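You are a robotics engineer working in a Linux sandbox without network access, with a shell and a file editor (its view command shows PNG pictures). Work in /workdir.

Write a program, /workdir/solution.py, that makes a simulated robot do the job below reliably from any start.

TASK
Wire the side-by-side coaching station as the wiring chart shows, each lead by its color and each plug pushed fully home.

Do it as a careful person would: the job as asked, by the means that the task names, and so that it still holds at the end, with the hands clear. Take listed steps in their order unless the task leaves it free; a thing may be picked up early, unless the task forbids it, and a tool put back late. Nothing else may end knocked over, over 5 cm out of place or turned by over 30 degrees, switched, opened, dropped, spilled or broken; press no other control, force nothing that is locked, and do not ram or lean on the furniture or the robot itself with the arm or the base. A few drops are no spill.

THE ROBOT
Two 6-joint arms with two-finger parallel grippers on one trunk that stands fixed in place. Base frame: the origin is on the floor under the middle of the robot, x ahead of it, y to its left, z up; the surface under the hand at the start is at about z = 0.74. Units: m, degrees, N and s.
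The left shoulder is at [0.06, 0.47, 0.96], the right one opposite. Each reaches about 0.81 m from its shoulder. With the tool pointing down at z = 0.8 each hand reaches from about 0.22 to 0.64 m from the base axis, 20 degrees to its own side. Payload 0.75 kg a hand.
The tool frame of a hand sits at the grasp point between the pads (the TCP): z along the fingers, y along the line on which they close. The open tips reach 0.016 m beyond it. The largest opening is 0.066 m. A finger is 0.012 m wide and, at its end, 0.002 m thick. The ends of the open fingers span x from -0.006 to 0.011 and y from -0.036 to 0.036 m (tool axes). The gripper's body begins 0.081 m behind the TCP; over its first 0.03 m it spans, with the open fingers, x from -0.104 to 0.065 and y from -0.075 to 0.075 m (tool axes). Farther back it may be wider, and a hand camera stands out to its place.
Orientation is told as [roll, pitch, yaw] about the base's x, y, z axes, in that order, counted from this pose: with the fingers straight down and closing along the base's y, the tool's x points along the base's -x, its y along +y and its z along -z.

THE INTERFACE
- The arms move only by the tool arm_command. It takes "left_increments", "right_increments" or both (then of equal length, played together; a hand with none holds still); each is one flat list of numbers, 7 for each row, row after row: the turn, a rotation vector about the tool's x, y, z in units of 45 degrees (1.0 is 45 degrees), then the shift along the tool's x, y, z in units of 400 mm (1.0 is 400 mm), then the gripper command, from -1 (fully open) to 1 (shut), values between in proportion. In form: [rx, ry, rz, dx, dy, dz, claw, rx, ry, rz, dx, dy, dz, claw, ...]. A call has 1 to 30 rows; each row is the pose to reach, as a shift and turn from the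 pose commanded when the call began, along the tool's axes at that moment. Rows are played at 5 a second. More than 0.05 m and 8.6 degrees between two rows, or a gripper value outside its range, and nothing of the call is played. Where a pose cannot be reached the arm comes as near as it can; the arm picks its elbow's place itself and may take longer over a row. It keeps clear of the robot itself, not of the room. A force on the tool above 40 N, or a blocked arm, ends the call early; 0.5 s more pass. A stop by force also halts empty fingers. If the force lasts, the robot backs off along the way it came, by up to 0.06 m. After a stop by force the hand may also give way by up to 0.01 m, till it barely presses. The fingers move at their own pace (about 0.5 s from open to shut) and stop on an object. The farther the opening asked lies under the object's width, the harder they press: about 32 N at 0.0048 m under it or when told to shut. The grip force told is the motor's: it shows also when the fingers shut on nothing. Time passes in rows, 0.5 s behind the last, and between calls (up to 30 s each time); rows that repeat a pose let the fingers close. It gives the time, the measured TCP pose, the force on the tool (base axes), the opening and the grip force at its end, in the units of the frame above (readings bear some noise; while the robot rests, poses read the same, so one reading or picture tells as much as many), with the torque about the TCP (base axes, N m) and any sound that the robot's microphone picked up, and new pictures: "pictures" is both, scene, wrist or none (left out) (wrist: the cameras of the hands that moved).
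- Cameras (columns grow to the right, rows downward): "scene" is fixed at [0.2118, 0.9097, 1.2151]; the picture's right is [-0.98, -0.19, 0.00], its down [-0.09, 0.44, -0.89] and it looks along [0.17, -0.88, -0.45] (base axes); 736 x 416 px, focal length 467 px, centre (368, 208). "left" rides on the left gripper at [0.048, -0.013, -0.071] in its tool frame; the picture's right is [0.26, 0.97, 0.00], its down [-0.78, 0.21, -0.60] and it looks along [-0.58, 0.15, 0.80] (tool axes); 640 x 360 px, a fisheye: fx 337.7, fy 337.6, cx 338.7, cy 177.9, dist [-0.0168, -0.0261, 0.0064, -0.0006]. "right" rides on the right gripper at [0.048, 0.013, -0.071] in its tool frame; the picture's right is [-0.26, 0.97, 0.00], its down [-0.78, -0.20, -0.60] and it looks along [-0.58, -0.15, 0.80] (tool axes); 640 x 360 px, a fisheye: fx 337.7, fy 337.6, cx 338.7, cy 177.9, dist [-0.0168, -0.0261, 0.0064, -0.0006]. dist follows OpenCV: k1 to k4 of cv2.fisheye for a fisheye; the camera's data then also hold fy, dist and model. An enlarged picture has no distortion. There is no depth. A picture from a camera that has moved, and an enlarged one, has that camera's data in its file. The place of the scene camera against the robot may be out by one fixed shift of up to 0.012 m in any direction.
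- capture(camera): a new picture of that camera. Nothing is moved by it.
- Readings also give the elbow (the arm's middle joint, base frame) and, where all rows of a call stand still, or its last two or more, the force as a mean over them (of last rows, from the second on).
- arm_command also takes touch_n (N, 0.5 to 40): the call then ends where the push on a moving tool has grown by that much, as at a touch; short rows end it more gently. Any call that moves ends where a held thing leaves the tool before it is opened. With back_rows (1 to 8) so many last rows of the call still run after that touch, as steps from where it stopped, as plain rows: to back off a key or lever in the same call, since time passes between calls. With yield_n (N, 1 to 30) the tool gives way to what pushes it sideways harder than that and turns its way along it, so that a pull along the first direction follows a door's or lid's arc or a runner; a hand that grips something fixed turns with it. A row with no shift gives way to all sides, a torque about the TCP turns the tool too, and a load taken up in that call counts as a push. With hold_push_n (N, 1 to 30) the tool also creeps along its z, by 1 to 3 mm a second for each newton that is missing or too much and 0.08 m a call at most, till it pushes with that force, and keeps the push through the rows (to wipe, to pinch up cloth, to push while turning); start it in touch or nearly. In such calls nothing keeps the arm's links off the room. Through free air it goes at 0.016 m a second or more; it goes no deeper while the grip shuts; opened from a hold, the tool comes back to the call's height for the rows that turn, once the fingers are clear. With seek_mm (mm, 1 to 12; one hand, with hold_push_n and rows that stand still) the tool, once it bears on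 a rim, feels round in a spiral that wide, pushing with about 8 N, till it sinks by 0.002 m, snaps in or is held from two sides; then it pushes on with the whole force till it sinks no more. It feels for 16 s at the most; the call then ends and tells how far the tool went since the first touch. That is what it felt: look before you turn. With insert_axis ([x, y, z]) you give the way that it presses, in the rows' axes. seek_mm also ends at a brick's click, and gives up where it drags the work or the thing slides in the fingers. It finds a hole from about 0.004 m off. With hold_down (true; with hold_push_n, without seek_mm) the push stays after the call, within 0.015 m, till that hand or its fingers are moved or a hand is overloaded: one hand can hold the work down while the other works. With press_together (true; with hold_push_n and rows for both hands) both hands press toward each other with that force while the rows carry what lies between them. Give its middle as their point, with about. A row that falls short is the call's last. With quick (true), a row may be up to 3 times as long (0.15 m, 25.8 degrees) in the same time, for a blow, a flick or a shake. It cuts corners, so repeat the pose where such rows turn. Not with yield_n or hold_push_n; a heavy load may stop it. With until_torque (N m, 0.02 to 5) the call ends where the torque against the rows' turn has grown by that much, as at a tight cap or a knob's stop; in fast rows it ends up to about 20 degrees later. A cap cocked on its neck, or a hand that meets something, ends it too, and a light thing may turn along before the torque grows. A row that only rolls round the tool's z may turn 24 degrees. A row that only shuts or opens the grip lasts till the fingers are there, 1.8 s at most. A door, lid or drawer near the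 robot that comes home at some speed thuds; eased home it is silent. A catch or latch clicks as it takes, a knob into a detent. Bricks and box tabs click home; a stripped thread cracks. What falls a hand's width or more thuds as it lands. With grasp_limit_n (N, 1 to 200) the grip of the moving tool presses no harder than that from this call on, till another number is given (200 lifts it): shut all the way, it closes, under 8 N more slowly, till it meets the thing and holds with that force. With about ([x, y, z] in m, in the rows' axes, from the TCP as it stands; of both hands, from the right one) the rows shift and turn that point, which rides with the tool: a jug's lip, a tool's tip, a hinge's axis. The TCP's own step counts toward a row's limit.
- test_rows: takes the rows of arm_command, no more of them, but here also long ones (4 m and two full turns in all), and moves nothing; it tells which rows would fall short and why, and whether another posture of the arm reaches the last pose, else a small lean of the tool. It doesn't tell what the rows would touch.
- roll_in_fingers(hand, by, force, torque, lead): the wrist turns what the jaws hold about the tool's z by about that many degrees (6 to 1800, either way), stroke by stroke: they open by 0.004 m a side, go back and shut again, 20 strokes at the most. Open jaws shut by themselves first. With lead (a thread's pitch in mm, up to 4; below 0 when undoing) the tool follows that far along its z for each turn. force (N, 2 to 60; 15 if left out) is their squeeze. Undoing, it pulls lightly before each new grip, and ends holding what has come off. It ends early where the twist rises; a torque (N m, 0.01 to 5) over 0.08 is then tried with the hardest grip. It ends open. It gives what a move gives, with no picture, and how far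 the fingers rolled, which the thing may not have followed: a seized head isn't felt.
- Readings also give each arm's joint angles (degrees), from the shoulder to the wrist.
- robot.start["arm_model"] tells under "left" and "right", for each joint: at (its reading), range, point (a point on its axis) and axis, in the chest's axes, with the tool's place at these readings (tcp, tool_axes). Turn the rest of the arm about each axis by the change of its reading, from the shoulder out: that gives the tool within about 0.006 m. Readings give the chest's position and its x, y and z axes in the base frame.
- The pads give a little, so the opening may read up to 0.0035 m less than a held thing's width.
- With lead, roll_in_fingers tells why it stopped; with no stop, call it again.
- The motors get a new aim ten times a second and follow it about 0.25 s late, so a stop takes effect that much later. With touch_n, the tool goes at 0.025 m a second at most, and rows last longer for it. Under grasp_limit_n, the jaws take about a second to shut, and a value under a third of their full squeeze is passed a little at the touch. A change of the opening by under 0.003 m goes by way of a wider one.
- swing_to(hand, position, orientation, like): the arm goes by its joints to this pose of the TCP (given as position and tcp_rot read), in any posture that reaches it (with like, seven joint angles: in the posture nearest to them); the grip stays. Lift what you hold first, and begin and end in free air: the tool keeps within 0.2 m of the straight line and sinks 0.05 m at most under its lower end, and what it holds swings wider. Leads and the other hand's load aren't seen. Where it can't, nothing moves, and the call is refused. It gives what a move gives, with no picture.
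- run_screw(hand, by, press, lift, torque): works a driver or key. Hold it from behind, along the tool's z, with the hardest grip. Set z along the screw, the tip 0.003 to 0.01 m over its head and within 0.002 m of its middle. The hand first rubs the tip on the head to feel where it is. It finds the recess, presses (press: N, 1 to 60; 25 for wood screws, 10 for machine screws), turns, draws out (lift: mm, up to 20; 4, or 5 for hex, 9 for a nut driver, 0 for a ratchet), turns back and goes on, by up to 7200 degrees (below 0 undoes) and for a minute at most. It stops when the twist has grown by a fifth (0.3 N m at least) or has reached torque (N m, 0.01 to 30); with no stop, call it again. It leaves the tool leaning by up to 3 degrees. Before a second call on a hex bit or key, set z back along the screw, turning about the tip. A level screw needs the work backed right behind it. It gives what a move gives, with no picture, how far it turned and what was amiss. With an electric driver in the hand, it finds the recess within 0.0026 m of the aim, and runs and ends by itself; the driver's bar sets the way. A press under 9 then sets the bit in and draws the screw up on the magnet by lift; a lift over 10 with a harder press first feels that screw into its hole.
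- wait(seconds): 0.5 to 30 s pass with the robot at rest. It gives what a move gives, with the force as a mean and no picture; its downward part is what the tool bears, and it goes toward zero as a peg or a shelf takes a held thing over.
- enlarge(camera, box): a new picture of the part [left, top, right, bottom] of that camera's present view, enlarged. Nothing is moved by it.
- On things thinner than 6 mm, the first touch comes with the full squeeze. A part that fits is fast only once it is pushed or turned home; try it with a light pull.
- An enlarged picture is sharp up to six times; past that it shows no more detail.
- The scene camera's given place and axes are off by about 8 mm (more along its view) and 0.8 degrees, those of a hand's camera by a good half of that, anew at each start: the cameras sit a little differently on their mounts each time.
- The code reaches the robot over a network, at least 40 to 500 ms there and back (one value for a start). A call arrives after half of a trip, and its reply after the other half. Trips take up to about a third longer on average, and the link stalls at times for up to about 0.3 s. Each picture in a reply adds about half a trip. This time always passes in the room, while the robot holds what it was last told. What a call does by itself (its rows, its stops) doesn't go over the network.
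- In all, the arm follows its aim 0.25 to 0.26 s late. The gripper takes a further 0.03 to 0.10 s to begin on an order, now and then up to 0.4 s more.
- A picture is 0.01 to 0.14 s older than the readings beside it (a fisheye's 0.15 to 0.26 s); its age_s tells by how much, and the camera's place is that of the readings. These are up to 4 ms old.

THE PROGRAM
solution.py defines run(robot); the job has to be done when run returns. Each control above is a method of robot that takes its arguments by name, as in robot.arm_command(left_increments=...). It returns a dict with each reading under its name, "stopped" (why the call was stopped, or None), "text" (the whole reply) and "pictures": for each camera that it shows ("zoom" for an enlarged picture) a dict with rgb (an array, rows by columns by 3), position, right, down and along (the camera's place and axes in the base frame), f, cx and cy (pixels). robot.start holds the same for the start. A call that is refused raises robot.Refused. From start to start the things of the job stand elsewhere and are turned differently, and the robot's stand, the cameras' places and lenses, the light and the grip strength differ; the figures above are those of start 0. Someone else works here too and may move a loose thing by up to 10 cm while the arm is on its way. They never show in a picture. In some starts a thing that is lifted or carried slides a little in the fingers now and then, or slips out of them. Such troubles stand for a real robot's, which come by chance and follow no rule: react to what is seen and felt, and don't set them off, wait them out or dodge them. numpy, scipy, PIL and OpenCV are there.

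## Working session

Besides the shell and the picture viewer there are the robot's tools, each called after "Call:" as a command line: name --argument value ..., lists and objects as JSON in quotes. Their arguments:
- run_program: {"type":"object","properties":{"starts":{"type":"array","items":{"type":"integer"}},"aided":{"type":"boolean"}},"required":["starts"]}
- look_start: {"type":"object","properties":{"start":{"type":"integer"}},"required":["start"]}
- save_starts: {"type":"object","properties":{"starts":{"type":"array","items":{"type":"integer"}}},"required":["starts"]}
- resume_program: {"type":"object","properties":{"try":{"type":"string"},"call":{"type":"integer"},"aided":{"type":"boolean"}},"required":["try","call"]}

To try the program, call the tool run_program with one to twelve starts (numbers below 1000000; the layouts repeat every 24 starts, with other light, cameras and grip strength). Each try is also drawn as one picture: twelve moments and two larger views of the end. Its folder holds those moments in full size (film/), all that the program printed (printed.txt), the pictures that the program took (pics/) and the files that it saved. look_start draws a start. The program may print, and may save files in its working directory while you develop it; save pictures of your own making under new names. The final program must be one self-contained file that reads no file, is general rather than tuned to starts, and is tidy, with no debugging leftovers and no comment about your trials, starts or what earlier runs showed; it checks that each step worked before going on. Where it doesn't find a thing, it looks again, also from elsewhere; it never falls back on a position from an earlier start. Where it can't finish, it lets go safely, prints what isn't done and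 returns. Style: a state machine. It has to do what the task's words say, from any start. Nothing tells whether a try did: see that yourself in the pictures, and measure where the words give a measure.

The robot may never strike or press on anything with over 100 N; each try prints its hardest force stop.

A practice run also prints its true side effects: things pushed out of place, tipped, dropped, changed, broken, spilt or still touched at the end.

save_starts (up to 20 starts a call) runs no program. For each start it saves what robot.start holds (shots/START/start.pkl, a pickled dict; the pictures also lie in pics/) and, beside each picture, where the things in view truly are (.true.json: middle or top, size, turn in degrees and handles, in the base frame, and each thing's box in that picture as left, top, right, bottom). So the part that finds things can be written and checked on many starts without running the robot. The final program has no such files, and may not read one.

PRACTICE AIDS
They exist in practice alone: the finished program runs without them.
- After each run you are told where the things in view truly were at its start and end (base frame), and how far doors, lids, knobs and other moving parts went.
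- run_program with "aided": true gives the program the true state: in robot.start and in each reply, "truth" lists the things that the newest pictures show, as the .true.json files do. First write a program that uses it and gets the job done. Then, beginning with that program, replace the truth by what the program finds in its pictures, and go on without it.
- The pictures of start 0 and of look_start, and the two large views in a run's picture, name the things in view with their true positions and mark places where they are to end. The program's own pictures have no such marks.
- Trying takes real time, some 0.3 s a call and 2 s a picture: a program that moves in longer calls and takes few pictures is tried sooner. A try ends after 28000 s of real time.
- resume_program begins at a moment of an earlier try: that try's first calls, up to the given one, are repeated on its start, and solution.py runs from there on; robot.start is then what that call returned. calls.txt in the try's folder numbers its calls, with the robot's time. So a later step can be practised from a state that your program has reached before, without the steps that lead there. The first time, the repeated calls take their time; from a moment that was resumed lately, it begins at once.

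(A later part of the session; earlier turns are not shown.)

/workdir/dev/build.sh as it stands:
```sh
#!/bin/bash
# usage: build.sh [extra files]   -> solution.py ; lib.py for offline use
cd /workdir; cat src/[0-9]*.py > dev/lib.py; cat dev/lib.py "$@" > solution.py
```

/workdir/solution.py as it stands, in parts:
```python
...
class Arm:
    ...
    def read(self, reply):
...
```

```bash
cd /workdir; cat src/50_kin.py src/60_arm.py
```

```text
# ---------------------------------------------------------------- the arms

TOOL_DOWN = np.diag([-1.0, 1.0, -1.0])
LINK_WEIGHTS = (0.0, 7.8, 2.9, 3.9, 2.5, 6.9)


def tool_axes(heading, lean, roll=0.0):
    """The hand from above, its camera behind, the fingertips leaning ahead along `heading`."""
    return turn(heading * Z) @ turn(roll * X) @ turn(-lean * Y) @ TOOL_DOWN


def camera_pose(picture):
    axes = np.array([picture["right"], picture["down"], picture["along"]]).T
    return Pose(turn(rotvec(axes)), 1000 * np.array(picture["position"]))


class Linkage:
    """The six moving joints of an arm, in the base frame."""

    def __init__(self, model, chest):
        self.used = np.flatnonzero(np.linalg.norm(model["axis"], axis=1) > 0.5)
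        self.axes = unit(np.array(model["axis"])[self.used]) @ chest.R.T
        self.points = chest(1000 * np.array(model["point"])[self.used])
        self.rest = np.radians(model["at"])[self.used]
        self.limits = np.radians(model["range"])[self.used]
        self.tool = chest @ Pose(turn(rotvec(np.array(model["tool_axes"]).T)), 1000 * np.array(model["tcp"]))

    def forward(self, q):
        """The tool's pose, the joints' points, and the tool's turn and shift per turn of each joint."""
        link, axes, points = Pose(), [], []
        for axis, point, R in zip(self.axes, self.points, turn(self.axes * (q - self.rest)[:, None])):
            axes.append(link.R @ axis)
            points.append(link(point))
            link = link @ Pose(R, point - R @ point)
        tool, points = link @ self.tool, np.array(points)
        return tool, points, np.c_[axes, np.cross(axes, tool.p - points)].T

    def inverse(self, pose, q):
        """The joint angles near q that give the pose, and by how many mm they miss it."""
        lever = np.array([200, 200, 200, 1, 1, 1])
        for _ in range(25):
            tool, _, jacobian = self.forward(q)
            miss = lever * np.r_[rotvec(pose.R @ tool.R.T), pose.p - tool.p]
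            if np.linalg.norm(miss) < 0.005:
                break
            slopes = lever[:, None] * jacobian
            step = np.linalg.solve(slopes.T @ slopes + 25 * np.eye(6), slopes.T @ miss)
            q = q + step / max(1, abs(step).max() / 0.5)
        return q, np.linalg.norm(miss)


    def weight_torques(self, q):
        """The torque (N m) that the arm's own weight puts on each joint."""
        tool, points, jacobian = self.forward(q)
        middles = np.array([points[0], (points[1] + 2 * points[2]) / 3, (2 * points[2] + points[4]) / 3,
                            (points[2] + 3 * points[4]) / 4, tool((0, 0, -140)), tool((-20, 0, -95))])
        weights = np.triu(np.broadcast_to(LINK_WEIGHTS, (6, 6)))
        levers = (weights @ middles - weights.sum(axis=1)[:, None] * points) / 1000
        return np.sum(np.cross(levers, -Z) * jacobian[:3].T, axis=1)


def twists(axes, points, focus):
    """The turn, and the shift at `focus`, per turn about each of these axes."""
    return np.c_[axes, np.cross(axes, focus - points)].T


class Calibration:
    """Where the tool truly is in the station's frame, learnt from views of the devices.

    The unknowns come in sixes: a step of the base, the joints' zeros, their sag per N m, a step of the tool.
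    """
    DOUBTS = np.r_[spread((0.08, 0.08, 2), (15, 15, 3)), np.radians([0.01, 0.7, 0.7, 2, 2.3, 3]),
                   np.radians([0.01, 0.04, 0.15, 0.3, 0.5, 1]), spread(0.35, 0.7)]
    USUAL_SAG = np.radians([0, 0, 0.13, 0.8, 0.5, 0])
    SCATTER = spread(0.12, 0.5)

    def __init__(self, linkage, base, mount):
        self.linkage, self.first_base, self.mount = linkage, base, mount
        self.values, self.covariance, self.sightings = np.zeros(24), np.diag(self.DOUBTS ** 2), []

    @property
    def base(self):
        return Pose().moved(self.values[:6]) @ self.first_base

    def bend(self, q):
        return self.values[6:12] + (self.USUAL_SAG + self.values[12:18]) * self.linkage.weight_torques(q)

    def tool(self, q):
        return self.base @ self.linkage.forward(q + self.bend(q))[0].moved(self.values[18:])

    def joints(self, tool, near):
        """The joint readings, near these, at which the tool has this pose, and by how many mm they miss."""
        q, miss = self.linkage.inverse(self.base.inv @ tool @ Pose().moved(self.values[18:]).inv, near)
        return q - self.bend(q - self.bend(q)), miss

    def slopes(self, q, focus):
        """The tool's turn, and shift at `focus`, per change of each unknown."""
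        tool, points, jacobian = self.linkage.forward(q + self.values[6:12])
        tool, joints = self.base @ tool, twists(jacobian[:3].T @ self.base.R.T, self.base(points), focus)
        return np.hstack([twists(np.eye(3), 0, focus), np.eye(6)[:, 3:], joints, joints * self.linkage.weight_torques(q),
                          twists(tool.R.T, tool.p, focus), np.eye(6)[:, 3:] @ tool.R])

    def doubt(self, q, focus):
        slopes = self.slopes(q, focus)
        return np.sqrt(np.diag(slopes @ self.covariance @ slopes.T) + self.SCATTER ** 2)

    def learn(self, q, camera, focus, covariance):
        trust = np.linalg.inv(4 * covariance + np.diag(self.SCATTER ** 2))
        self.sightings.append((q, camera @ self.mount.inv, Pose(p=focus), trust))
        for tolerance in (1e6, 1e3, 30, 30) if len(self.sightings) < 8 else (30,):
            normal, pull = np.diag(self.DOUBTS ** -2), -self.values / self.DOUBTS ** 2
            for q, seen, frame, trust in self.sightings:
                miss, slopes = frame.step_to(seen @ self.tool(q).inv @ frame), self.slopes(q, frame.p)
                weighted = slopes.T @ trust / (1 + miss @ trust @ miss / tolerance)
                normal, pull = normal + weighted @ slopes, pull + weighted @ miss
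            self.covariance = np.linalg.inv(normal)
            self.values = self.values + self.covariance @ pull


OPEN = 66.0
JOINT_LAG = np.radians([0.15, 0.5, 0.42, 0.1, 0.2, 0.15])  # how far a joint comes to rest behind its command
LAG_PER_TORQUE = np.radians([0, 0.085, 0, 0, 0, 0])
PLATE = np.array([(-500, -900, 0), (186, 900, 840)])  # the robot's own plate, in the base frame
MOVED = np.radians([0.15, 0.2, 0.25, 0.3, 0.3, 0.3])


class Interrupted(Exception):
    """A move ended early or could not be made."""


@lru_cache(maxsize=None)
def hand_points(opening):
    """Points all over the hand, in the tool's axes."""
    pieces = HAND + [part.points for part in fingers(opening, FINGER, KNUCKLE, CARRIAGE)]
    share = np.linspace(0, 1, 7)[:, None, None, None]
    return np.unique(np.vstack([(share * p[:, None] + (1 - share) * p).reshape(-1, 3) for p in pieces]).round(1), axis=0)


def fisheye_pixels(picture, rays):
    intrinsics = np.array([[picture["f"], 0, picture["cx"]], [0, picture["fy"], picture["cy"]], [0, 0, 1]])
    flat = (rays[:, :2] / np.maximum(rays[:, 2:], 1e-3))[None]
    return cv2.fisheye.distortPoints(flat, intrinsics, np.array(picture["dist"], float))[0]


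class Arm:
    """One arm with its gripper and camera. Poses are the tool's true ones in the station's frame."""

    def __init__(self, robot, name, station):
        self.robot, self.name, self.side = robot, name, 1 if name == "left" else -1
        chest = Pose(turn(rotvec(np.array(robot.start["chest axes"]).T)), 1000 * np.array(robot.start["chest position"]))
        self.linkage = Linkage(robot.start["arm_model"][name], chest)
        self.lens = robot.start["pictures"][name]
        self.read(robot.start)
        self.aim, self.aim_doubt, self.opening = self.reading, 4.0, OPEN
        self.told_mount = self.reading.inv @ camera_pose(self.lens)
        self.calibration = Calibration(self.linkage, station.inv, self.told_mount)

    def read(self, reply):
        turned = Rotation.from_euler("xyz", reply[self.name + "_tcp_rot"], degrees=True).as_matrix()
        self.reading = Pose(turned @ TOOL_DOWN, 1000 * np.array(reply[self.name + "_position"]))
        told = np.radians(reply[self.name + "_joint angles"])[self.linkage.used]
        self.q = self.linkage.inverse(self.reading, told)[0]
        self.gap = 1000 * reply[self.name + "_finger_gap"]
        self.force = np.array(reply[self.name + "_force"])
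        self.reply = reply

    @property
    def pose(self):
        return self.calibration.tool(self.q)

    @property
    def thickness(self):
        """The width of what the fingers hold, allowing for the pads' give."""
        return self.gap + 1.2

    @property
    def mount(self):
        return self.calibration.mount

    def lag(self, q):
        return JOINT_LAG + LAG_PER_TORQUE * abs(self.linkage.weight_torques(q))

    def posture(self, pose):
        """The joint readings for a pose, with the elbow up and the wrist bent down, or None out of reach."""
        local = self.calibration.base.inv @ pose
        x, y, _ = local(-200 * Z) - self.linkage.points[1]
        waist = -self.side * np.arctan2(y, x)
        twist = waist + self.side * np.arctan2(-local.R[0, 1], local.R[1, 1])
        q, miss = self.calibration.joints(pose, np.array([waist, 0.4, 1.5, 0, 1.2, twist]))
        q = wrap(q)
        within = np.all((q > self.linkage.limits[:, 0] + 2 * DEG) & (q < self.linkage.limits[:, 1] - 2 * DEG))
        return q if miss < 1 and within and q[4] > 0 else None

    def strain(self, pose):
        """How awkward the posture for a pose is: 0 at ease, infinite where it should not be taken."""
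        hand = (self.calibration.base.inv @ pose)(hand_points(30))
        q = self.posture(pose) if np.linalg.norm(hand - np.clip(hand, *PLATE), axis=1).min() > 5 else None
        if q is None:
            return np.inf
        _, _, elbow, forearm, wrist, twist = abs(q) / DEG
        shares = ramp(np.array([elbow, elbow, forearm, wrist, wrist, twist]),
                      np.array([60, 135, 30, 32, 105, 155]), np.array([32, 160, 90, 11, 120, 169]))
        return np.sum(shares ** 2) if shares.max() < 1 else np.inf

    def rows(self, aims):
        rows = [np.r_[self.aim.step_to(aim) / spread(45, 400), 1 - 2 * min(self.opening / OPEN, 1)] for aim in aims]
        return {self.name + "_increments": np.ravel(rows).tolist()}

    def can_reach(self, pose):
        """Asks the robot itself whether it gets from here to a pose nearby."""
        aim = self.linkage.forward(self.calibration.joints(pose, self.q)[0])[0]
        return "fall short" not in self.robot.test_rows(**self.rows([aim]))["text"]

    def play(self, aims, **options):
        """Commands a row for each aim, a pose as the readings give it. Returns why it was stopped, if it was."""
        for first in range(0, len(aims), 30):
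            batch = aims[first:first + 30]
            self.read(self.robot.arm_command(**self.rows(batch), **options))
            line, self.aim = [self.aim] + batch, batch[-1]
            if "on the row's line" in self.reply["text"]:
                passed = [a.moved(a.step_to(b) * k) for a, b in zip(line, batch) for k in np.linspace(0, 1, 20)]
                self.aim, self.aim_doubt = min(passed, key=lambda aim: np.linalg.norm(aim.p - self.reading.p)), 2.0
            elif "now the measured" in self.reply["text"] or np.any(abs(self.aim.step_to(self.reading)) > spread(12, 70)):
                self.aim, self.aim_doubt = self.reading, 4.0
            trace(self, options)  #DEV
            if self.reply["stopped"]:
                return self.reply["stopped"]
        return None

    def follow_aim(self, before):
        """After a free move, corrects the belief of where the command lies by how far each joint trails it."""
        command, moved, lag = self.linkage.inverse(self.aim, self.q)[0], self.q - before, self.lag(self.q)
        trail = command - self.q
        usual = np.where(abs(moved) > MOVED, np.sign(moved) * lag, np.clip(trail, -1.2 * lag, 1.2 * lag))
        gain = 1.0 if abs(usual - trail).max() > 2 * DEG else self.aim_doubt / (self.aim_doubt + 1)
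        self.aim, self.aim_doubt = self.linkage.forward(command + gain * (usual - trail))[0], gain + 0.6

    def way(self, start, end, pace):
        """The aims between two postures: the tool goes straight and turns as the joints would turn it."""
        first, last = self.linkage.forward(start)[0], self.linkage.forward(end)[0]
        count = 1
        while True:
            shares = np.arange(1, count + 1) / count
            aims = [Pose(self.linkage.forward(start + k * (end - start))[0].R, first.p + k * (last.p - first.p)) for k in shares]
            steps = np.array([a.step_to(b) for a, b in zip([first] + aims, aims)]) / spread(8.2, 47)
            excess = np.linalg.norm(steps.reshape(-1, 3), axis=1).max() / pace
            if excess <= 1:
                return aims
            count = int(count * excess) + 1

    def go(self, *poses, pace=1.0, rest=0, free=True):
        """Moves through poses, commanding each joint beyond its goal by the lag that it will keep."""
        aims, goal, command = [], self.q, self.linkage.inverse(self.aim, self.q)[0]
        for pose in poses:
            before, goal, start = goal, self.posture(pose), command
            if goal is None:
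                raise Interrupted("out of reach")
            command = goal + self.lag(goal) * np.clip((goal - before) / (0.06 * DEG), -1, 1)
            aims += self.way(start, command, pace)
        stopped = self.play(aims + aims[-1:] * rest)
        if stopped:
            raise Interrupted(stopped)
        if free:
            self.follow_aim(before)
        note("      go", (goal - self.q) / DEG, self.pose.p - pose.p)  #DEV

    def fly(self, pose, height=120, pace=1.0):
        """Moves to a pose by a way on which the whole hand keeps this high above the table."""
        def raised(low):
            return low.shifted(max(height - low(hand_points(OPEN))[:, 2].min(), 0) * Z)

        if np.all(abs(self.pose.step_to(pose)) < spread(12, 25)):
            return self.go(pose, pace=0.5, rest=1)
        ends = [raised(end) for end in (self.pose, pose) if raised(end).p[2] > end.p[2] + 5]
        return self.go(*[end for end in ends if self.posture(end) is not None], pose, pace=pace, rest=2)

    def park(self):
        self.fly(self.calibration.base @ Pose(tool_axes(0, 0), (310, self.side * 470, TABLE_HEIGHT + 220)))

    def grip(self, opening):
        self.opening = opening
        self.play([self.aim] * 2)

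    def shift(self, *shifts):
        """Shifts the command through these offsets, as far as the arm can follow."""
        corners = np.vstack([np.zeros(3), *shifts]) @ self.calibration.base.R
        self.play([self.aim.shifted(offset) for a, b in zip(corners, corners[1:])
                   for offset in np.linspace(a, b, 2 + int(np.linalg.norm(b - a) / 18))[1:]])

    def push(self, force):
        """Pushes toward the devices, feeling for a hole, and eases off again. Tells whether something snapped in."""
        start = self.reading
        self.play([self.aim] * 6, hold_push_n=force, seek_mm=1.5, insert_axis=self.pose.R[0].tolist())
        snapped = "snap" in self.reply["text"].partition("heard:")[2].split("\n")[0]
        if not self.reply["stopped"]:
            self.aim, self.aim_doubt = self.aim.shifted(self.reading.p - start.p - self.force[0] / 3 * X), 4.0
        for _ in range(3):
            if self.force[0] < -8:
                self.shift(self.force[0] / 4 * X)
        return snapped

    def look(self, point, radius):
        """An enlarged view of what lies within `radius` of a point."""
        camera = self.pose @ self.mount
        corners = fisheye_pixels(self.lens, camera.inv(point) + radius * grid((-1, 1), (-1, 1), (0,)))
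        size = np.array(self.lens["rgb"].shape[1::-1])
        box = np.r_[np.clip(corners.min(axis=0), 0, size - 60), np.clip(corners.max(axis=0), 60, size)]
        picture = self.robot.enlarge(camera=self.name, box=np.round(box).astype(int).tolist())["pictures"]["zoom"]
        view = View(picture, camera)
        view.hidden = view.cover([part.at(self.pose) for part in fingers(self.gap, FINGER, KNUCKLE)], 0.7)
        view.built = view.cover(DEVICES, 2.0)
        keep(self, view, picture)  #DEV
        return view

    def find_mount(self):
        """Finds the camera's true place on the hand from its view of the open fingers."""
        view = self.look(self.pose((0, 0, 5)), 55)
        view.pose, view.hidden, view.built = Pose(), 0 * view.hidden, view.hidden | view.built
        parts, sigma = [part.at(self.told_mount.inv) for part in fingers(self.gap, FINGER)], spread(0.4, (3.5, 3.5, 7))
        pose = Match(view, parts, Pose(), (0.7, 2), 3).search(sigma, 2500)[0]
        pose, _, found = fit_pose([view], parts, pose, Pose(), sigma, (2, 1, 0.5, 0.4), 1)
        self.calibration.mount = self.told_mount @ pose.inv
        note("mount", self.name, self.mount.p, found)  #DEV
        return found > 0.3

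    def learn_from(self, view, focus):
        """Corrects the view's pose against the devices, and the calibration with it. Tells whether it could."""
        doubt = self.calibration.doubt(self.q, focus)
        guess = view.pose  #DEV
        covariance = locate_view(view, focus, doubt)
        note("    learn", self.name, doubt / spread(1, 1), covariance is not None and Pose(p=focus).step_to(view.pose @ guess.inv @ Pose(p=focus)) / spread(1, 1))  #DEV
        if covariance is not None:
            self.calibration.learn(self.q, view.pose, focus, covariance)
            view.built = view.cover(DEVICES, 2.0)
        return covariance is not None

    def viewing(self, point, heading, dip, distance):
        """The tool's pose from which the camera sees a point just past the fingertips."""
        ray = unit(np.array([24.0, 0.0, 16.0]) - self.mount.p)
        R = tool_axes(0, np.arccos(-ray[0]) - dip)
        R = turn((heading - np.arctan2(*(R @ ray)[1::-1])) * Z) @ R
        return Pose(R, point - R @ (self.mount.p + distance * ray))
```

```bash
cd /workdir; cat src/70_plan.py
```

```text
# ---------------------------------------------------------------- planning

LEANS = np.radians([22, 30, 16, 38, 44])
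ROLLS = np.radians([0, -15, 15, -30, 30])
GRIP_AT = -15.5  # the middle of the pads along a plug
JAW_ROOM = 13.0  # how much wider than a plug the fingers open
AROUND_PLUG = grid(range(-33, 18, 3), range(-21, 22, 3), (0,))


def shove(pose, goal):
    """How far a move to the goal drives a plug back along its stiff cable, whose loop then pushes other things."""
    return max((pose.p - goal) @ pose.R[:, 0], 0)


def grip_pose(lean, depth, along=GRIP_AT):
    """The tool in a plug's frame, with the fingertips `depth` past the plug's axis."""
    R = tool_axes(0, lean)
    tips = grid((-1.5, 8.5), (0,), (16,)) @ R.T
    middle = tips.mean(axis=0)
    on_axis = middle - R[:, 2] * (middle[2] - tips[:, 2].min() - depth) / R[2, 2]
    return Pose(R, along * X - on_axis)


@dataclass
class Grasp:
    """A way of taking a plug off the table."""
    arm: Arm
    plug: Plug
    lean: float
    roll: float
    backward: bool = False
    along: float = GRIP_AT
    cost: float = np.inf

    @property
    def axis(self):
        """The plug's frame once the shut fingers have set it square to them."""
        return self.plug.footprint @ Pose(turn(self.roll * X), self.plug.pose.p[2] * Z)

    def pose(self, room, height=0.0):
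        """The tool with the fingers `room` wider than the plug and their lowest corner at this height."""
        about = Pose(turn(np.pi * self.backward * Z), self.along * X)
        pose = self.axis @ about @ grip_pose(self.lean, self.plug.pose.p[2], 0)
        lowest = min(pose(part.points)[:, 2].min() for part in fingers(self.plug.across + room, FINGER))
        return pose.shifted(self.axis.R[:, 2] * -lowest / np.cos(self.roll) + height * Z)

    @property
    def hover(self):
        pose = self.pose(JAW_ROOM, 50)
        return pose.shifted(-30 * pose.R[:, 2] * (1, 1, 0))


@dataclass
class Tow:
    """A plug that is to be drawn by its cable: where it is or was lost from sight, and how far it is from the grip."""
    end: np.ndarray
    length: float


class Table:
    """What is known to lie on the table and to sit in the sockets."""
    CORNER = np.array([-320.0, -640.0])
    CELLS = (440, 1280)

    def __init__(self):
        self.loose, self.seated = [], {}
        self.clutter = np.full(self.CELLS, 0.3, np.float32)
        self.cells = np.dstack([np.moveaxis(np.indices(self.CELLS), 0, -1) + self.CORNER + 0.5, np.full(self.CELLS, 2.0)])

    def update(self, view, colours):
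        """Takes over what the view shows: the clutter, and the loose plugs of these colours."""
        uv = view.project(self.cells)
        seen = sample(view.hidden | view.built, uv, 255) == 0
        self.clutter[seen] = sample(np.max([view.likeness(colour) for colour in SHAPES], axis=0), uv[seen])
        view.built = view.built | view.cover([part.at(Pose(p=socket.centre)) for socket, colour in self.seated.items()
                                              for part in SHAPES[colour].parts(colour)], 3.0)
        found = [plug for colour in colours for plug in find_plugs(view, colour)]
        for plug in found: mark([view], plug.colour, plug.pose); note("    plug", plug.colour, plug.middle, plug.pose.heading / DEG, plug.score, plug.on_side)  #DEV

        def outdated(old):
            replaced = any(new.colour == old.colour and np.linalg.norm(new.middle - old.middle) < 12 for new in found)
            return replaced or old.colour in colours and view.shows(old.middle + grid((-25, 25), (-25, 25), (0,))).all()

        self.loose = found + [old for old in self.loose if not outdated(old)]
        return found

    def plugs(self, colour):
        """The likeliest loose plugs of a lead."""
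        clearest = sorted((plug for plug in self.loose if plug.colour == colour), key=lambda plug: -plug.score)
        return clearest[:2 - list(self.seated.values()).count(colour)]

    def forget(self, plug):
        self.loose = [other for other in self.loose if other.colour != plug.colour or np.linalg.norm(other.middle - plug.middle) > 8]

    def litter(self, points):
        """The share of these places on the table that something covers."""
        return sample(self.clutter, (points[:, :2] - self.CORNER)[:, ::-1], 1.0).mean()

    def in_the_way(self, plug):
        """How much lies where the fingers would close on a plug, at the best place along it, and that place."""
        strip = grid(np.arange(-7, 7), plug.across / 2 + np.arange(2, 9), (0,))
        strips = np.vstack([strip, strip * (1, -1, 1)])
        return min((self.litter(plug.footprint(strips + x * X)) + abs(x - GRIP_AT) / 50, x) for x in GRIP_AT + np.arange(-3, 3))

    def clearance(self, pose, opening):
        """The hand's distance from the devices, the chart's side of the table and the seated plugs."""
        boxes = [[(150, -450, 0), (500, 450, 300)]]
        for part in DEVICES:
            low, high = part.points.min(axis=0), part.points.max(axis=0)
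            boxes += [[low, (*high[:2], (2 * DEVICE_HEIGHT + high[2]) / 3)], [low + 30 * X, high + 10 * Z]]
        boxes += [socket.centre + [(-40, -7, -6), (0, 7, 6)] for socket in self.seated]
        low, high = np.array(boxes, float).transpose(1, 0, 2)[:, :, None]
        points = pose(hand_points(round(opening)))
        points = points[points[:, 0] > -60]
        return np.linalg.norm(points - np.clip(points, low, high), axis=2).min(initial=20)

    def grasp_cost(self, grasp):
        pose = grasp.pose(JAW_ROOM)
        cost = grasp.arm.strain(pose)
        if cost == np.inf or pose(np.vstack(HAND))[:, 2].min() < 5:
            return np.inf
        room = min(self.clearance(pose, grasp.plug.across + JAW_ROOM), self.clearance(grasp.hover, 44))
        if room < 2 or grasp.arm.strain(grasp.hover) == np.inf:
            return np.inf
        return cost + 2 * ramp(room, 9, 2) + abs(grasp.roll) / (20 * DEG) + abs(grasp.lean - LEANS[0]) / (30 * DEG)

    def direct_grasp(self, arms, plug, socket, rolls=ROLLS, limit=np.inf):
        """The easiest grasp with which the same hand can also put the plug into the socket, or None."""
        grasps = []
        for arm, lean in product(arms, LEANS):
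            home = Pose(p=socket.centre) @ grip_pose(lean, plug.shape.height / 2)
            strain = max(arm.strain(home), arm.strain(home.shifted(-30 * X)))
            for roll in rolls if strain < np.inf else ():
                grasps.append(Grasp(arm, plug, lean, roll))
                grasps[-1].cost = 1.5 * strain + 0.4 * (lean < LEANS[0]) + self.grasp_cost(grasps[-1])
        return min((grasp for grasp in grasps if grasp.cost < limit), key=lambda grasp: grasp.cost, default=None)

    def any_grasp(self, arms, plug):
        """The easiest grasp for moving the plug on the table, or None."""
        grasps = [Grasp(arm, plug, *how) for arm in arms for how in product(np.radians([22, 0, 38, -20]), ROLLS, (False, True))]
        for grasp in grasps:
            grasp.cost = self.grasp_cost(grasp) + grasp.backward
        return min((grasp for grasp in grasps if grasp.cost < np.inf), key=lambda grasp: grasp.cost, default=None)

    def set_down(self, arm, pose):
        """The pose lowered till the fingertips all but touch the table, or None if the arm cannot take it at ease."""
        pose = pose.shifted((2.5 - pose(hand_points(round(arm.gap + 6)))[:, 2].min()) * Z)
        return pose if arm.strain(pose) < 1.2 and self.clearance(pose, 30) > 8 else None

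    def resting_place(self, arms, arm, held, socket, roll):
        """The tool's pose that lays the held plug, rolled, on a bare spot from which it can be plugged in."""
        now = arm.pose @ held.pose
        anchors = [end.centre for end, colour in self.seated.items() if colour == held.colour]
        spots = [Pose(turn(heading * DEG * Z), (x, y, held.shape.height / 2))
                 for x, y, heading in product(range(-160, -60, 25), range(-420, 440, 30), range(-90, 181, 30))]

        def trouble(spot):
            taut = any(np.linalg.norm(spot.p - anchor) > 300 for anchor in anchors)
            way = np.linalg.norm(spot.p - now.p) + 1.5 * abs(spot.p[1] - socket.y) + 2 * shove(now, spot.p)
            turning = abs(wrap(spot.heading - now.heading)) + 0.8 * abs(spot.heading)
            return 10 * taut + 12 * self.litter(spot(AROUND_PLUG)) + way / 300 + turning / 3

        fallback = None
        for spot in sorted(spots, key=trouble)[:400]:
            pose = self.set_down(arm, spot @ Pose(turn(roll * X)) @ held.pose.inv)
            if pose and self.direct_grasp(arms, replace(held, pose=spot), socket, (0,), 2.5):
                return pose
            fallback = fallback or pose
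        return fallback

    def towing_place(self, arm, held, tow):
        """The tool's pose that lays the held cable so that its plug is drawn onto a bare spot in the open."""
        now = arm.pose @ held.pose
        anchors = [end.centre - 60 * X for end, colour in self.seated.items() if colour == held.colour]
        slack = [max(CORD_LENGTH - tow.length - 40, np.linalg.norm(now.p - anchor)) for anchor in anchors]

        def trouble(spot):
            taut = any(np.linalg.norm(spot - anchor) > most for anchor, most in zip(anchors, slack))
            drawn = np.linalg.norm(spot - tow.end) - tow.length
            landing = tow.end + unit(spot - tow.end) * drawn
            outside = max(abs(landing[0] + 125) - 35, 0) + max(45 - drawn, 0)
            litter = self.litter(landing + AROUND_PLUG) + 0.3 * self.litter(spot + AROUND_PLUG)
            return 100 * taut + outside / 20 + 6 * litter + np.linalg.norm(spot - now.p) / 200

        for spot in sorted(grid(range(-200, -50, 20), range(-480, 500, 20), (2,)), key=trouble)[:60]:
            swing = wrap(np.arctan2(*(tow.end - spot)[1::-1]) - now.heading)
            for share in (0.7, 0.35, 0):
                pose = self.set_down(arm, Pose(turn((now.heading + share * swing) * Z), spot) @ held.pose.inv)
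                if pose:
                    return pose
        return None
```

```bash
cd /workdir; cat src/80_job.py
```

```text
# ---------------------------------------------------------------- the job

PATIENCE = 12  # setbacks with one lead before it is given up
MOST_STEPS = 900
MOST_INTERRUPTIONS = 20
# For the left arm: where along the devices it looks, its camera's heading and dip in degrees, and its distance.
CALIBRATION_VIEWS = ((250, 0, 55, 340), (150, -30, 50, 320), (50, -55, 42, 300), (320, 35, 62, 280),
                     (200, -10, 70, 300), (300, -20, 45, 340), (100, -40, 60, 360), (220, 20, 50, 380))


class Job:
    """The state machine: each state is a method that returns the next one."""

    def __init__(self, robot):
        self.robot, self.table = robot, Table()
        station = find_station(robot.start["pictures"]["scene"])
        self.arms = [Arm(robot, name, station) for name in ("left", "right")]
        self.arm = self.arms[1]  # the arm that is over the table; the other is parked
        self.wiring = {}  # socket: colour
        self.confirmed = set()  # sockets whose plug was seen home since a lead was last moved
        self.setbacks, self.presses = Counter(), Counter()
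        self.colour = self.socket = self.grasp = self.tow = None
        self.held = None  # what is in the fingers, with its pose in the tool's axes
        self.misses = 0

    def run(self):
        state, interruptions = self.calibrate, 0
        for _ in range(MOST_STEPS):
            note("==", state.__name__, self.colour, self.socket and self.socket.name, self.setbacks[self.colour])  #DEV
            if _state["t"] > DEV_LIMIT or state.__name__ == DEV_STOP: break  #DEV
            try:
                state = state()
            except (Interrupted, self.robot.Refused) as reason:
                self.setback(f"a move was interrupted ({reason})")
                state, interruptions = self.recover, interruptions + 1
            if state is None or interruptions > MOST_INTERRUPTIONS:
                break
        self.finish()

    def finish(self):
        """Lets go, takes the hand clear and tells what is not done."""
        for step in [self.put_down, self.let_go] * (self.held is not None) + [self.arm.park]:
            try:
                step()
            except (Interrupted, self.robot.Refused) as reason:
                print("A last move was interrupted:", reason)
        missing = [f"{colour} lead into {socket.name}" for socket, colour in self.wiring.items() if socket not in self.confirmed]
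        if missing or not self.wiring:
            print("Not done, or not seen done:", ", ".join(missing) or "all leads; the chart was not read")
        else:
            print("All plugs are home.")

    def use(self, arm):
        if arm is not self.arm:
            self.arm.park()
        self.arm = arm
        return arm

    def face(self, point, distance, heading, dip, arms=None):
        """Takes a hand to where its camera sees the point from about that direction (degrees)."""
        options = []
        for arm, swing, nod in product(arms or self.arms, (0, -25, 25, -50, 50, -80, 80, 180), (0, -12, 12)):
            pose = arm.viewing(point, (heading + swing) * DEG, (dip + nod) * DEG, distance)
            change = min(abs(swing), 220 - abs(swing)) / 50 + abs(nod) / 20 + 1.5 * (arm is not self.arm)
            options.append((arm.strain(pose) + change + 20 - self.table.clearance(pose, OPEN), arm, pose))
        _, arm, pose = min(options, key=lambda option: option[0])
        self.use(arm).opening = OPEN
        arm.fly(pose)
        return arm

    def setback(self, reason, weight=1.0):
        print(f"{self.colour} lead: {reason}" if self.colour else reason)
        note("!!", reason)  #DEV
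        self.setbacks[self.colour] += weight

    # States that look round

    def calibrate(self):
        """Calibrates each arm against the devices."""
        for arm in self.arms:
            mounted, learnt = False, 0
            for y, heading, dip, distance in CALIBRATION_VIEWS:
                focus = np.array([0, arm.side * y, SOCKET_HEIGHT])
                self.face(focus, distance, arm.side * heading, dip, [arm])
                mounted = mounted or arm.find_mount()
                learnt += arm.learn_from(arm.look(focus, 170), focus)
                if learnt == 4:
                    break
        return self.read_chart

    def read_chart(self):
        """Reads from the chart which colour goes into which socket."""
        for y, heading, dip in ((0, 25, 30), (120, -25, 30), (-120, 10, 35), (60, 40, 25), (-60, -40, 25)):
            guess = BEHIND_DEVICES.shifted(y * Y)
            arm = self.face(guess.p, 520, heading, dip)
            chart = find_chart(arm.look(guess.p, 360), guess, spread((3, 1, 5), (25, 80, 10)))
            if chart:
                view = arm.look(chart.p, 240)
                chart = find_chart(view, chart, spread(1, 5))
            if chart and (wiring := read_wiring(view, chart)):
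                self.wiring = wiring
                note("wiring", list(wiring.values()))  #DEV
                return self.survey
        return None

    def survey(self):
        """Looks over the table for all plugs."""
        for y in (-290, -110, 70, 250, 430):
            self.scan(y, 70, SHAPES)
        return self.choose

    def scan(self, y, heading, colours):
        point = np.array([-125, y, 0])
        view = self.face(point, 300, -np.copysign(heading, y), 72).look(point, 175)
        self.arm.learn_from(view, np.array([0, np.clip(y, -360, 360), SOCKET_HEIGHT]))
        return self.table.update(view, colours)

    def search(self):
        """Looks over the table for a plug of the lead, beginning in front of its sockets."""
        middle = np.mean([socket.y for socket, colour in self.wiring.items() if colour == self.colour]) + 60
        heading = (70, 20, 110)[int(self.setbacks[self.colour]) % 3]
        for y in middle + np.array([0, 190, -190, 380, -380]):
            if abs(y) < 600 and self.scan(y, heading, [self.colour]):
                return self.choose
        self.setback("no loose plug is in sight")
        return self.choose_cord

    # States that take a plug

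    def choose(self):
        """Picks the next plug, its socket and the grasp. A begun lead goes first, then the one nearest the devices."""
        table = self.table
        vacant = {socket: colour for socket, colour in self.wiring.items()
                  if socket not in table.seated and self.setbacks[colour] < PATIENCE}
        if not vacant:
            return self.inspect

        def turn_of(colour):
            nearest = max((plug.middle[0] for plug in table.plugs(colour)), default=-400)
            covered = sum(table.in_the_way(plug)[0] for plug in table.plugs(colour))
            return self.setbacks[colour] // 4, colour != self.colour, colour not in table.seated.values(), 400 * covered - nearest

        self.colour, self.tow = min(vacant.values(), key=turn_of), None
        plugs, sockets = table.plugs(self.colour), [socket for socket in vacant if vacant[socket] == self.colour]
        options = []
        for plug, socket in product(plugs, sockets):
            direct = table.direct_grasp(self.arms, plug, socket)
            grasp, hindrance = direct or table.any_grasp(self.arms, plug), table.in_the_way(plug)[0]
            crossed = sum(plug.footprint.inv(other.middle)[1] for other in plugs) * sum(end.y - socket.y for end in sockets) < -1
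            if grasp and hindrance < 0.3 + 0.04 * self.setbacks[self.colour]:
                trouble = 3 * (direct is None) + 4 * crossed + 8 * hindrance + shove(plug.pose, socket.centre) / 50
                options.append((grasp.cost + trouble - 2 * plug.score, grasp, socket))
        if not options:
            return self.choose_cord if plugs else self.search
        _, self.grasp, self.socket = min(options, key=lambda option: option[0])
        note("grasp", self.grasp.arm.name, self.grasp.plug.middle, self.grasp.plug.pose.heading / DEG, "lean", self.grasp.lean / DEG, "roll", self.grasp.roll / DEG, self.grasp.backward, _)  #DEV
        return self.approach

    def choose_cord(self):
        """For a plug that is out of sight or cannot be gripped, picks a piece of its cable to draw it out by."""
        table = self.table
        stuck = table.plugs(self.colour)
        seated = [Plug(colour, Pose(p=socket.centre)) for socket, colour in table.seated.items() if colour == self.colour]
        self.setback("drawing a plug out by its cable", 0.5)
        options = []
        for plug in (stuck or seated)[:1]:
            point = plug.footprint(-100 * X)
            view = self.face(point, 300, -np.copysign(70, point[1]), 75).look(point, 190)
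            table.update(view, [self.colour])
            path = follow_cord(view, plug)
            if stuck:
                end, unseen = plug.middle, 25
            else:
                path = path[np.cumprod(path[:, 0] > -265) > 0][::-1]
                end, unseen = path[0], CORD_LENGTH + 25 - 5 * len(path)
            for length, piece in list(cord_pieces(path, self.colour))[:40:2]:
                hindrance = table.in_the_way(piece)[0]
                if hindrance < 0.2 and len(options) < 5 and (grasp := table.any_grasp(self.arms, piece)):
                    options.append((grasp.cost + 12 * hindrance + length / 40, grasp, Tow(end, unseen + length)))
                    mark([view], "cord", piece.pose @ Pose(p=(-13, 0, 0)))  #DEV
        if not options:
            return self.choose
        _, self.grasp, self.tow = min(options, key=lambda option: option[0])
        note("cord", self.grasp.arm.name, self.grasp.plug.middle, self.grasp.plug.pose.heading / DEG, "lean", self.grasp.lean / DEG, "roll", self.grasp.roll / DEG, self.grasp.backward, self.tow)  #DEV
        return self.approach

    def approach(self):
        """Hovers over the plug and makes sure that it still lies there and can be gripped."""
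        table, grasp, arm = self.table, self.grasp, self.use(self.grasp.arm)
        arm.opening = 44
        arm.fly(grasp.hover)
        view = arm.look(grasp.plug.middle, 60)
        table.forget(grasp.plug)
        found = table.update(view, [self.colour])
        if self.tow:
            found = [refit(view, grasp.plug, spread((0.1, 0.1, 5), (0.1, 5, 0.1)), -BODY_LENGTH / 2)]
            mark([view], "cord", found[0].pose @ Pose(p=(-13, 0, 0))); note("cord score", found[0].score)  #DEV
        for plug in found:
            if plug.score > 0.25 and np.all(abs(grasp.plug.footprint.step_to(plug.footprint)) < spread(15, 18)):
                grasp.plug = refit(view, plug, spread(0.5, 0.4), -BODY_LENGTH / 2)
                hindrance, grasp.along = table.in_the_way(grasp.plug)
                truth_note("hover", arm, grasp.plug.pose, self.colour); note("hindrance", hindrance, grasp.along)  #DEV
                if hindrance < 0.3 + 0.04 * self.setbacks[self.colour] and table.grasp_cost(grasp) < np.inf:
                    return self.take if arm.can_reach(grasp.pose(JAW_ROOM, 1)) else self.choose_cord
        self.setback("it does not lie as it was seen", 0.25)
        return self.choose

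    def take(self):
        """Lowers the fingertips to the table either side of the plug, grips it and lifts it."""
        grasp, arm, plug = self.grasp, self.arm, self.grasp.plug
        arm.opening = plug.across + JAW_ROOM
        for height in (24, 19, 15):
            arm.go(grasp.pose(JAW_ROOM, height), pace=0.4)
            if abs(arm.pose.step_to(grasp.pose(JAW_ROOM, height))[4]) < 2:
                break
        self.confirmed.clear()
        self.table.forget(plug)
        arm.go(grasp.pose(JAW_ROOM, 5), pace=0.2, free=False)
        arm.opening, goal = plug.across + 7, grasp.pose(5)
        for height in (0.5, -1.5, -3):
            arm.go(goal.shifted(height * Z), pace=0.2, free=False)
            if arm.pose.p[2] < goal.p[2] + 1.5 or arm.force[2] > 9:
                break
        aloft = max(arm.pose.p[2] - goal.p[2], 0)
        arm.grip(0)
        self.held = replace(plug, pose=goal.shifted(aloft * Z).inv @ grasp.axis)
        truth_note("gripped", arm, arm.pose @ self.held.pose, self.colour); note("aloft", aloft, arm.gap)  #DEV
        arm.go(arm.pose.shifted(15 * Z), grasp.hover, pace=0.3)
        self.misses = 0
        return self.weigh_up

    def weigh_up(self):
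        """Tells from the finger gap what is held and how."""
        arm, shape = self.arm, self.held.shape
        if arm.thickness < 0.6 * shape.height:
            self.setback("it is not in the fingers")
            return self.let_go
        if self.tow:
            return self.put_down
        if abs(arm.thickness - shape.width) > 1:
            self.setback("the plug is not held by its sides")
            return self.put_down
        return self.carry if self.can_plug_in() and not self.grasp.backward else self.put_down

    def can_plug_in(self):
        home = Pose(p=self.socket.centre) @ self.held.pose.inv
        return self.arm.posture(home.shifted(3 * X)) is not None and self.table.clearance(home, 24) > 0.5

    # States that plug it in

    def carry(self):
        """Takes the plug to just in front of its socket."""
        self.arm.fly(Pose(p=self.socket.centre - 31 * X) @ self.held.pose.inv, height=65, pace=0.7)
        return self.align

    def align(self):
        """Sees the plug and the socket together, and brings the tip up to the hole with all joints going forward."""
        arm, socket, held = self.arm, self.socket, self.held
        if arm.thickness < 0.6 * held.shape.height:
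            self.setback("the plug slipped out")
            return self.let_go
        view = arm.look(socket.centre - 20 * X, 60)
        hand = view.hidden
        view.hidden = hand | view.cover([part.at(arm.pose @ held.pose) for part in held.parts], 2.5)
        arm.learn_from(view, socket.centre)
        view.hidden, tool = hand, view.pose @ arm.mount.inv
        sigma = spread((0.1, 9, 2), (4, 0.4, 1.2)) if self.misses else spread((0.1, 4, 1.5), (2.5, 0.4, 0.8))
        seen = refit(view, replace(held, pose=tool @ held.pose), sigma, GRIP_AT)
        mark([view], self.colour, seen.pose); note("in hand", seen.score, held.pose.step_to(tool.inv @ seen.pose) / spread(1, 1)); truth_note("align", arm, seen.pose, self.colour)  #DEV
        if seen.score > 0.25:
            held.pose = tool.inv @ seen.pose
        if self.misses > 2 or not self.can_plug_in():
            self.setback("the plug does not go in as it is held")
            return self.put_down
        touch = arm.pose @ tool.inv @ Pose(p=socket.centre - held.shape.tip[0] * X) @ held.pose.inv
        for _ in range(3):
            for back in (11.5, 7, 2.5):
                arm.go(touch.shifted(-back * X), pace=0.3)
            if np.linalg.norm((arm.pose @ held.pose).p[1:] - (touch @ held.pose).p[1:]) < 1.3:
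                break
        truth_note("before", arm, Pose(p=socket.centre - held.shape.tip[0] * X) @ held.pose.inv @ touch.inv @ arm.pose @ held.pose, self.colour)  #DEV
        return self.insert

    def insert(self):
        """Pushes the plug in till it snaps home, or backs off if it does not enter."""
        arm = self.arm
        snapped = arm.push(16)
        truth_note("pushed", arm, arm.pose @ self.held.pose, self.colour)  #DEV
        off = (arm.pose @ self.held.pose).p - self.socket.centre
        entered = off[0] > -0.45 * self.held.shape.tip[0] and np.linalg.norm(off[1:]) < 4
        if entered and not snapped:
            snapped = arm.push(24)
            truth_note("pushed more", arm, arm.pose @ self.held.pose, self.colour)  #DEV
        if snapped or entered:
            self.table.seated[self.socket] = self.colour
            self.let_go()
            return self.choose if snapped else self.check
        mark([arm.look(self.socket.centre - 10 * X, 30)], self.colour, arm.pose @ self.held.pose)  #DEV
        arm.go(Pose(p=self.socket.centre - 31 * X) @ self.held.pose.inv, pace=0.2, rest=1)
        self.misses += 1
        return self.align

    def put_down(self):
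        """Lays down what is held where the plug can be taken better; one held by its flat faces is rolled to tip over."""
        arm, held = self.arm, self.held
        if self.tow:
            pose = self.table.towing_place(arm, held, self.tow)
        else:
            on_side = not held.shape.round and abs(arm.thickness - held.shape.height) < 1
            roll = on_side * 52 * DEG * (-1) ** int(self.setbacks[self.colour])
            pose = self.table.resting_place(self.arms, arm, held, self.socket, roll)
        self.table.loose = [plug for plug in self.table.loose if plug.colour != self.colour]
        if pose:
            arm.fly(pose.shifted(15 * Z), height=45, pace=0.6)
        arm.go(pose or self.grasp.pose(JAW_ROOM, 4), pace=0.2, free=False)
        self.setbacks[self.colour] += 0.25
        return self.let_go

    def let_go(self):
        """Opens the fingers a little and lifts the hand clear."""
        arm = self.arm
        arm.grip(np.clip(arm.gap + 10, 18, 32))
        self.held = None
        arm.shift(18 * Z - 4 * arm.pose.R[:, 2], 30 * Z - 30 * arm.pose.R[:, 2])
        return self.choose

    def recover(self):
        """After an interrupted move: lifts the hand, and lays down what it still holds."""
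        arm = self.arm
        arm.shift(20 * Z - 30 * arm.pose.R[:, 2])
        if not self.wiring:
            return self.calibrate
        if self.held:
            return self.put_down if arm.thickness > 0.6 * self.held.shape.height else self.let_go
        return self.choose

    # States that check the work

    def inspect(self):
        """Has each plug checked that has not been seen home since a lead was last moved."""
        due = [socket for socket, colour in self.table.seated.items() if socket not in self.confirmed and self.presses[socket] < 5]
        self.socket = max(due, key=lambda socket: self.arm.side * socket.y, default=None)
        return self.check if due else None

    def check(self):
        """Looks along the devices' front at how deep the plug sits in its socket, and at its neighbours."""
        socket, seated = self.socket, self.table.seated
        point = socket.centre - 10 * X - 40 * self.arm.side * Y
        view = self.face(point, 220, -np.copysign(80, socket.y), 68).look(point, 95)
        self.arm.learn_from(view, socket.centre)
        seen = {other: seated_plug(view, other, seated[other]) for other in seated if abs(other.y - point[1]) < 65}
        self.confirmed.update(other for other, plug in seen.items() if plug.score > 0.33 and plug.pose.p[0] > -1.2)
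        if socket in self.confirmed:
            return self.choose
        self.colour = seated[socket]
        if seen[socket].score > 0.25:
            self.setback("the plug is not fully home")
            self.grasp = Grasp(self.arm, seen[socket], 0, 0)
            return self.press
        del seated[socket]
        self.setback("the plug is not in its socket")
        return self.choose

    def press(self):
        """Grips a plug that stands out of its socket, by turns at its body and behind it, and pushes it home."""
        socket, plug = self.socket, self.grasp.plug
        self.presses[socket] += 1
        along = -BODY_LENGTH - 8 if self.presses[socket] % 2 else GRIP_AT - 2
        grips = [(arm, Pose(p=plug.pose.p) @ grip_pose(lean, 6, along), lean) for arm, lean in product(self.arms, LEANS)]
        arm, pose, _ = min(grips, key=lambda grip: grip[0].strain(grip[1].shifted(10 * X)) + abs(grip[2] - 26 * DEG))
        self.use(arm).opening = plug.across + JAW_ROOM
        arm.fly(pose.shifted((-12, 0, 35)))
        for offset in ((-8, 0, 18), (-4, 0, 1), (0, 0, 0)):
            arm.go(pose.shifted(offset), pace=0.3)
        arm.grip(0)
        arm.push(20)
        self.let_go()
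        return self.check


def run(robot):
    Job(robot).run()
    flush()  #DEV
```

```bash
cd /workdir; cat dev/ed.py dev/lg.sh dev/ins.py dev/show.py dev/util.py
```

```text
import re
def sub(f,a,b,n=1):
    f='/workdir/src/'+f;s=open(f).read(); assert a in s,(f,a); open(f,'w').write(s.replace(a,b,n))
def func(f,name,new):
    """replace a whole def (top level or method) by new text"""
    f='/workdir/src/'+f;L=open(f).read().split('\n')
    i=[k for k,l in enumerate(L) if re.match(r' *def %s\('%name,l)];assert len(i)==1,(name,i);i=i[0];ind=len(L[i])-len(L[i].lstrip());j=i+1
    while j<len(L) and (not L[j].strip() or len(L[j])-len(L[j].lstrip())>ind): j+=1
    while not L[j-1].strip(): j-=1
    open(f,'w').write('\n'.join(L[:i]+(new.strip('\n').split('\n') if new else [])+L[j+(not new):]))
#!/bin/bash
# lg.sh RUN t0 t1 [grep -v pattern]
awk -v a=$2 -v b=$3 '$1>=a && $1<=b' /workdir/runs/$1/log.txt | grep -v -E "${4:-zzzz}" | sed -E "s/ +/ /g; s/'insert_axis': \[[^]]*\],?//; s/ drift .*//; s/the commanded pose is now the measured one//; s/the (left|right) tool went since the first touch/went/" | awk '{ if ($2=="go") {$1="";$2=""; printf "%s", $0} else printf "\n%s", $0}' | cut -c1-240
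import sys,re,glob
for r in sys.argv[1:]:
  for d in sorted(glob.glob(f'/workdir/runs/{r}')):
    print(d.split('/')[-1]);o=''
    for l in open(d+'/log.txt'):
        t=l[:6].strip();b=' '.join(l[7:].split())
        if b.startswith('grasp'): g=b.split()[1][0]+' '+re.sub(r'\.\d+','',b[b.index('lean'):b.index('roll')+9])
        if b.startswith('== align'): o=t+' '+b[9:]+' '+g
        if b.startswith('in hand'): o+=' | '+b[8:]
        if b.startswith('== insert'): t0=float(t)
        if 'hold_push_n' in b:
            m=re.search(r'touch: (\[.*?\])',b);o+=f" | {float(t)-t0:.0f}s {[round(1000*x,1) for x in eval(m.group(1))] if m else ''}{' SNAP' if 'heard: snap' in b else ''} {b.split('hand): ')[-1][:14] if 'stopped' in b else ''}"
        if b.startswith('pose pushed'): o+=' x='+b.split('[')[1].split()[0]
        if b.startswith('seat') and o: print(o,'|',b);o=''
from util import *
cols,w=int(sys.argv[1]),int(sys.argv[2]);ims=[];L=[]
for a in sys.argv[3:]:
  if '_' in a: r=a;continue
  for n in range(int(a.split('-')[0]),int(a.split('-')[-1])+1):
    v=loadview(r,n);k=v.pixels_per_mm(v.pose((0,0,250)));im=draw(v,DEVICES,spacing=14/k,gamma=.75,col=(255,255,0))
    for i,(c,R,p) in enumerate(v.marks): draw(v,[q.at(Pose(R,p)) for q in (SHAPES[c].parts(c) if c in SHAPES else [Part('black',lathe((-12,2),(12,2)))])],im,(255,0,255),7/v.pixels_per_mm(p))
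    ims.append(im[::-1,::-1].copy());L.append(n)
mont(ims,'/workdir/v/a.png',cols,w,L)
import sys;sys.path.insert(0,'/workdir/dev')
from lib import *
import lib,pickle,glob,json,time
from mont import mont
np.set_printoptions(precision=2,suppress=True,linewidth=200)
def loadpic(f):
    j=json.load(open(f[:-4]+'.json'));j['rgb']=cv2.imread(f)[:,:,::-1].copy();return j
def campose(j): return Pose(Rotation.from_matrix(np.array([j['right'],j['down'],j['along']]).T).as_matrix(),np.array(j['position'])*1000)
MOUNT={'left':Pose(Rotation.from_matrix(np.array([[.256,.967,0],[-.775,.206,-.597],[-.577,.153,.802]]).T).as_matrix(),(48,-13,-71)),
 'right':Pose(Rotation.from_matrix(np.array([[-.256,.967,0],[-.775,-.206,-.597],[-.577,-.153,.802]]).T).as_matrix(),(48,13,-71))}
def draw(v,parts,im=None,col=(255,0,255),spacing=1,gamma=1):
    if im is None: im=(255*(v.rgb[:,:,::-1]/255)**gamma).astype('u1').copy()
    for c,p,n in v.outline(parts,spacing):
        for u in v.project(p): cv2.circle(im,tuple(np.int32((u-.5)*16)),10,col,-1,cv2.LINE_AA,4)
    return im
ST={0:(-.72,474.81,-14.83),17:(-1.01,579.58,30.16),21:(.03,430.31,36.85),8:(.09,483.96,-112.55),9:(-.2,529.04,38.52),6:(.37,582.14,41.86)}
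def station(s): return Pose(turn(ST[s][0]*DEG*Z),(*ST[s][1:],740.2))
def true_plugs(s):
    o={}
    for c in ('scene','left','right'):
        for t in json.load(open(f'/workdir/shots/{s%24}/pics/000_{c}.true.json'))['things']:
            if 'plug' in t['name']: o[tuple(t['centre'])]=t
    return list(o.values())
def rundir(r): return sorted(glob.glob(f'/workdir/runs/*{r}'))[-1]
def loadview(r,n):
    d=pickle.load(open(f'{rundir(r)}/view{n:03d}.pkl','rb'));d['rgb']=cv2.imdecode(d['png'],1);v=View(d,Pose(*d['pose']));v.hidden=cv2.imdecode(d['hidden'],0)
    v.tool=Pose(*d['tool']);v.gap=d['gap'];v.name=d['name'];v.q=d['q'];v.marks=d['marks'];v.number=n;return v
def loadtrace(r):
    o=[]
    with open(rundir(r)+'/trace.pkl','rb') as f:
        while f.peek(1): o.append(pickle.load(f))
    return o
def crop(v,p,size,n=380):
    u=v.project(p);k=n/(size*v.pixels_per_mm(p));A=np.array([[k,0,n/2-k*u[0]+k/2-.5],[0,k,n/2-k*u[1]+k/2-.5]])
    return View(dict(rgb=cv2.warpAffine(v.rgb,A,(n,n),flags=cv2.INTER_CUBIC),f=v.f*k,cx=n/2+k*(v.centre[0]-u[0]),cy=n/2+k*(v.centre[1]-u[1])),v.pose)
```

```bash
cd /workdir; bash dev/build.sh dev/stop.py; tail -5 solution.py; python -c "import ast;ast.parse(open('solution.py').read())"
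```

```text
def run(robot):
    Job(robot).run()
    flush()  #DEV
DEV_STOP="approach"
DEV_REAL=600
```

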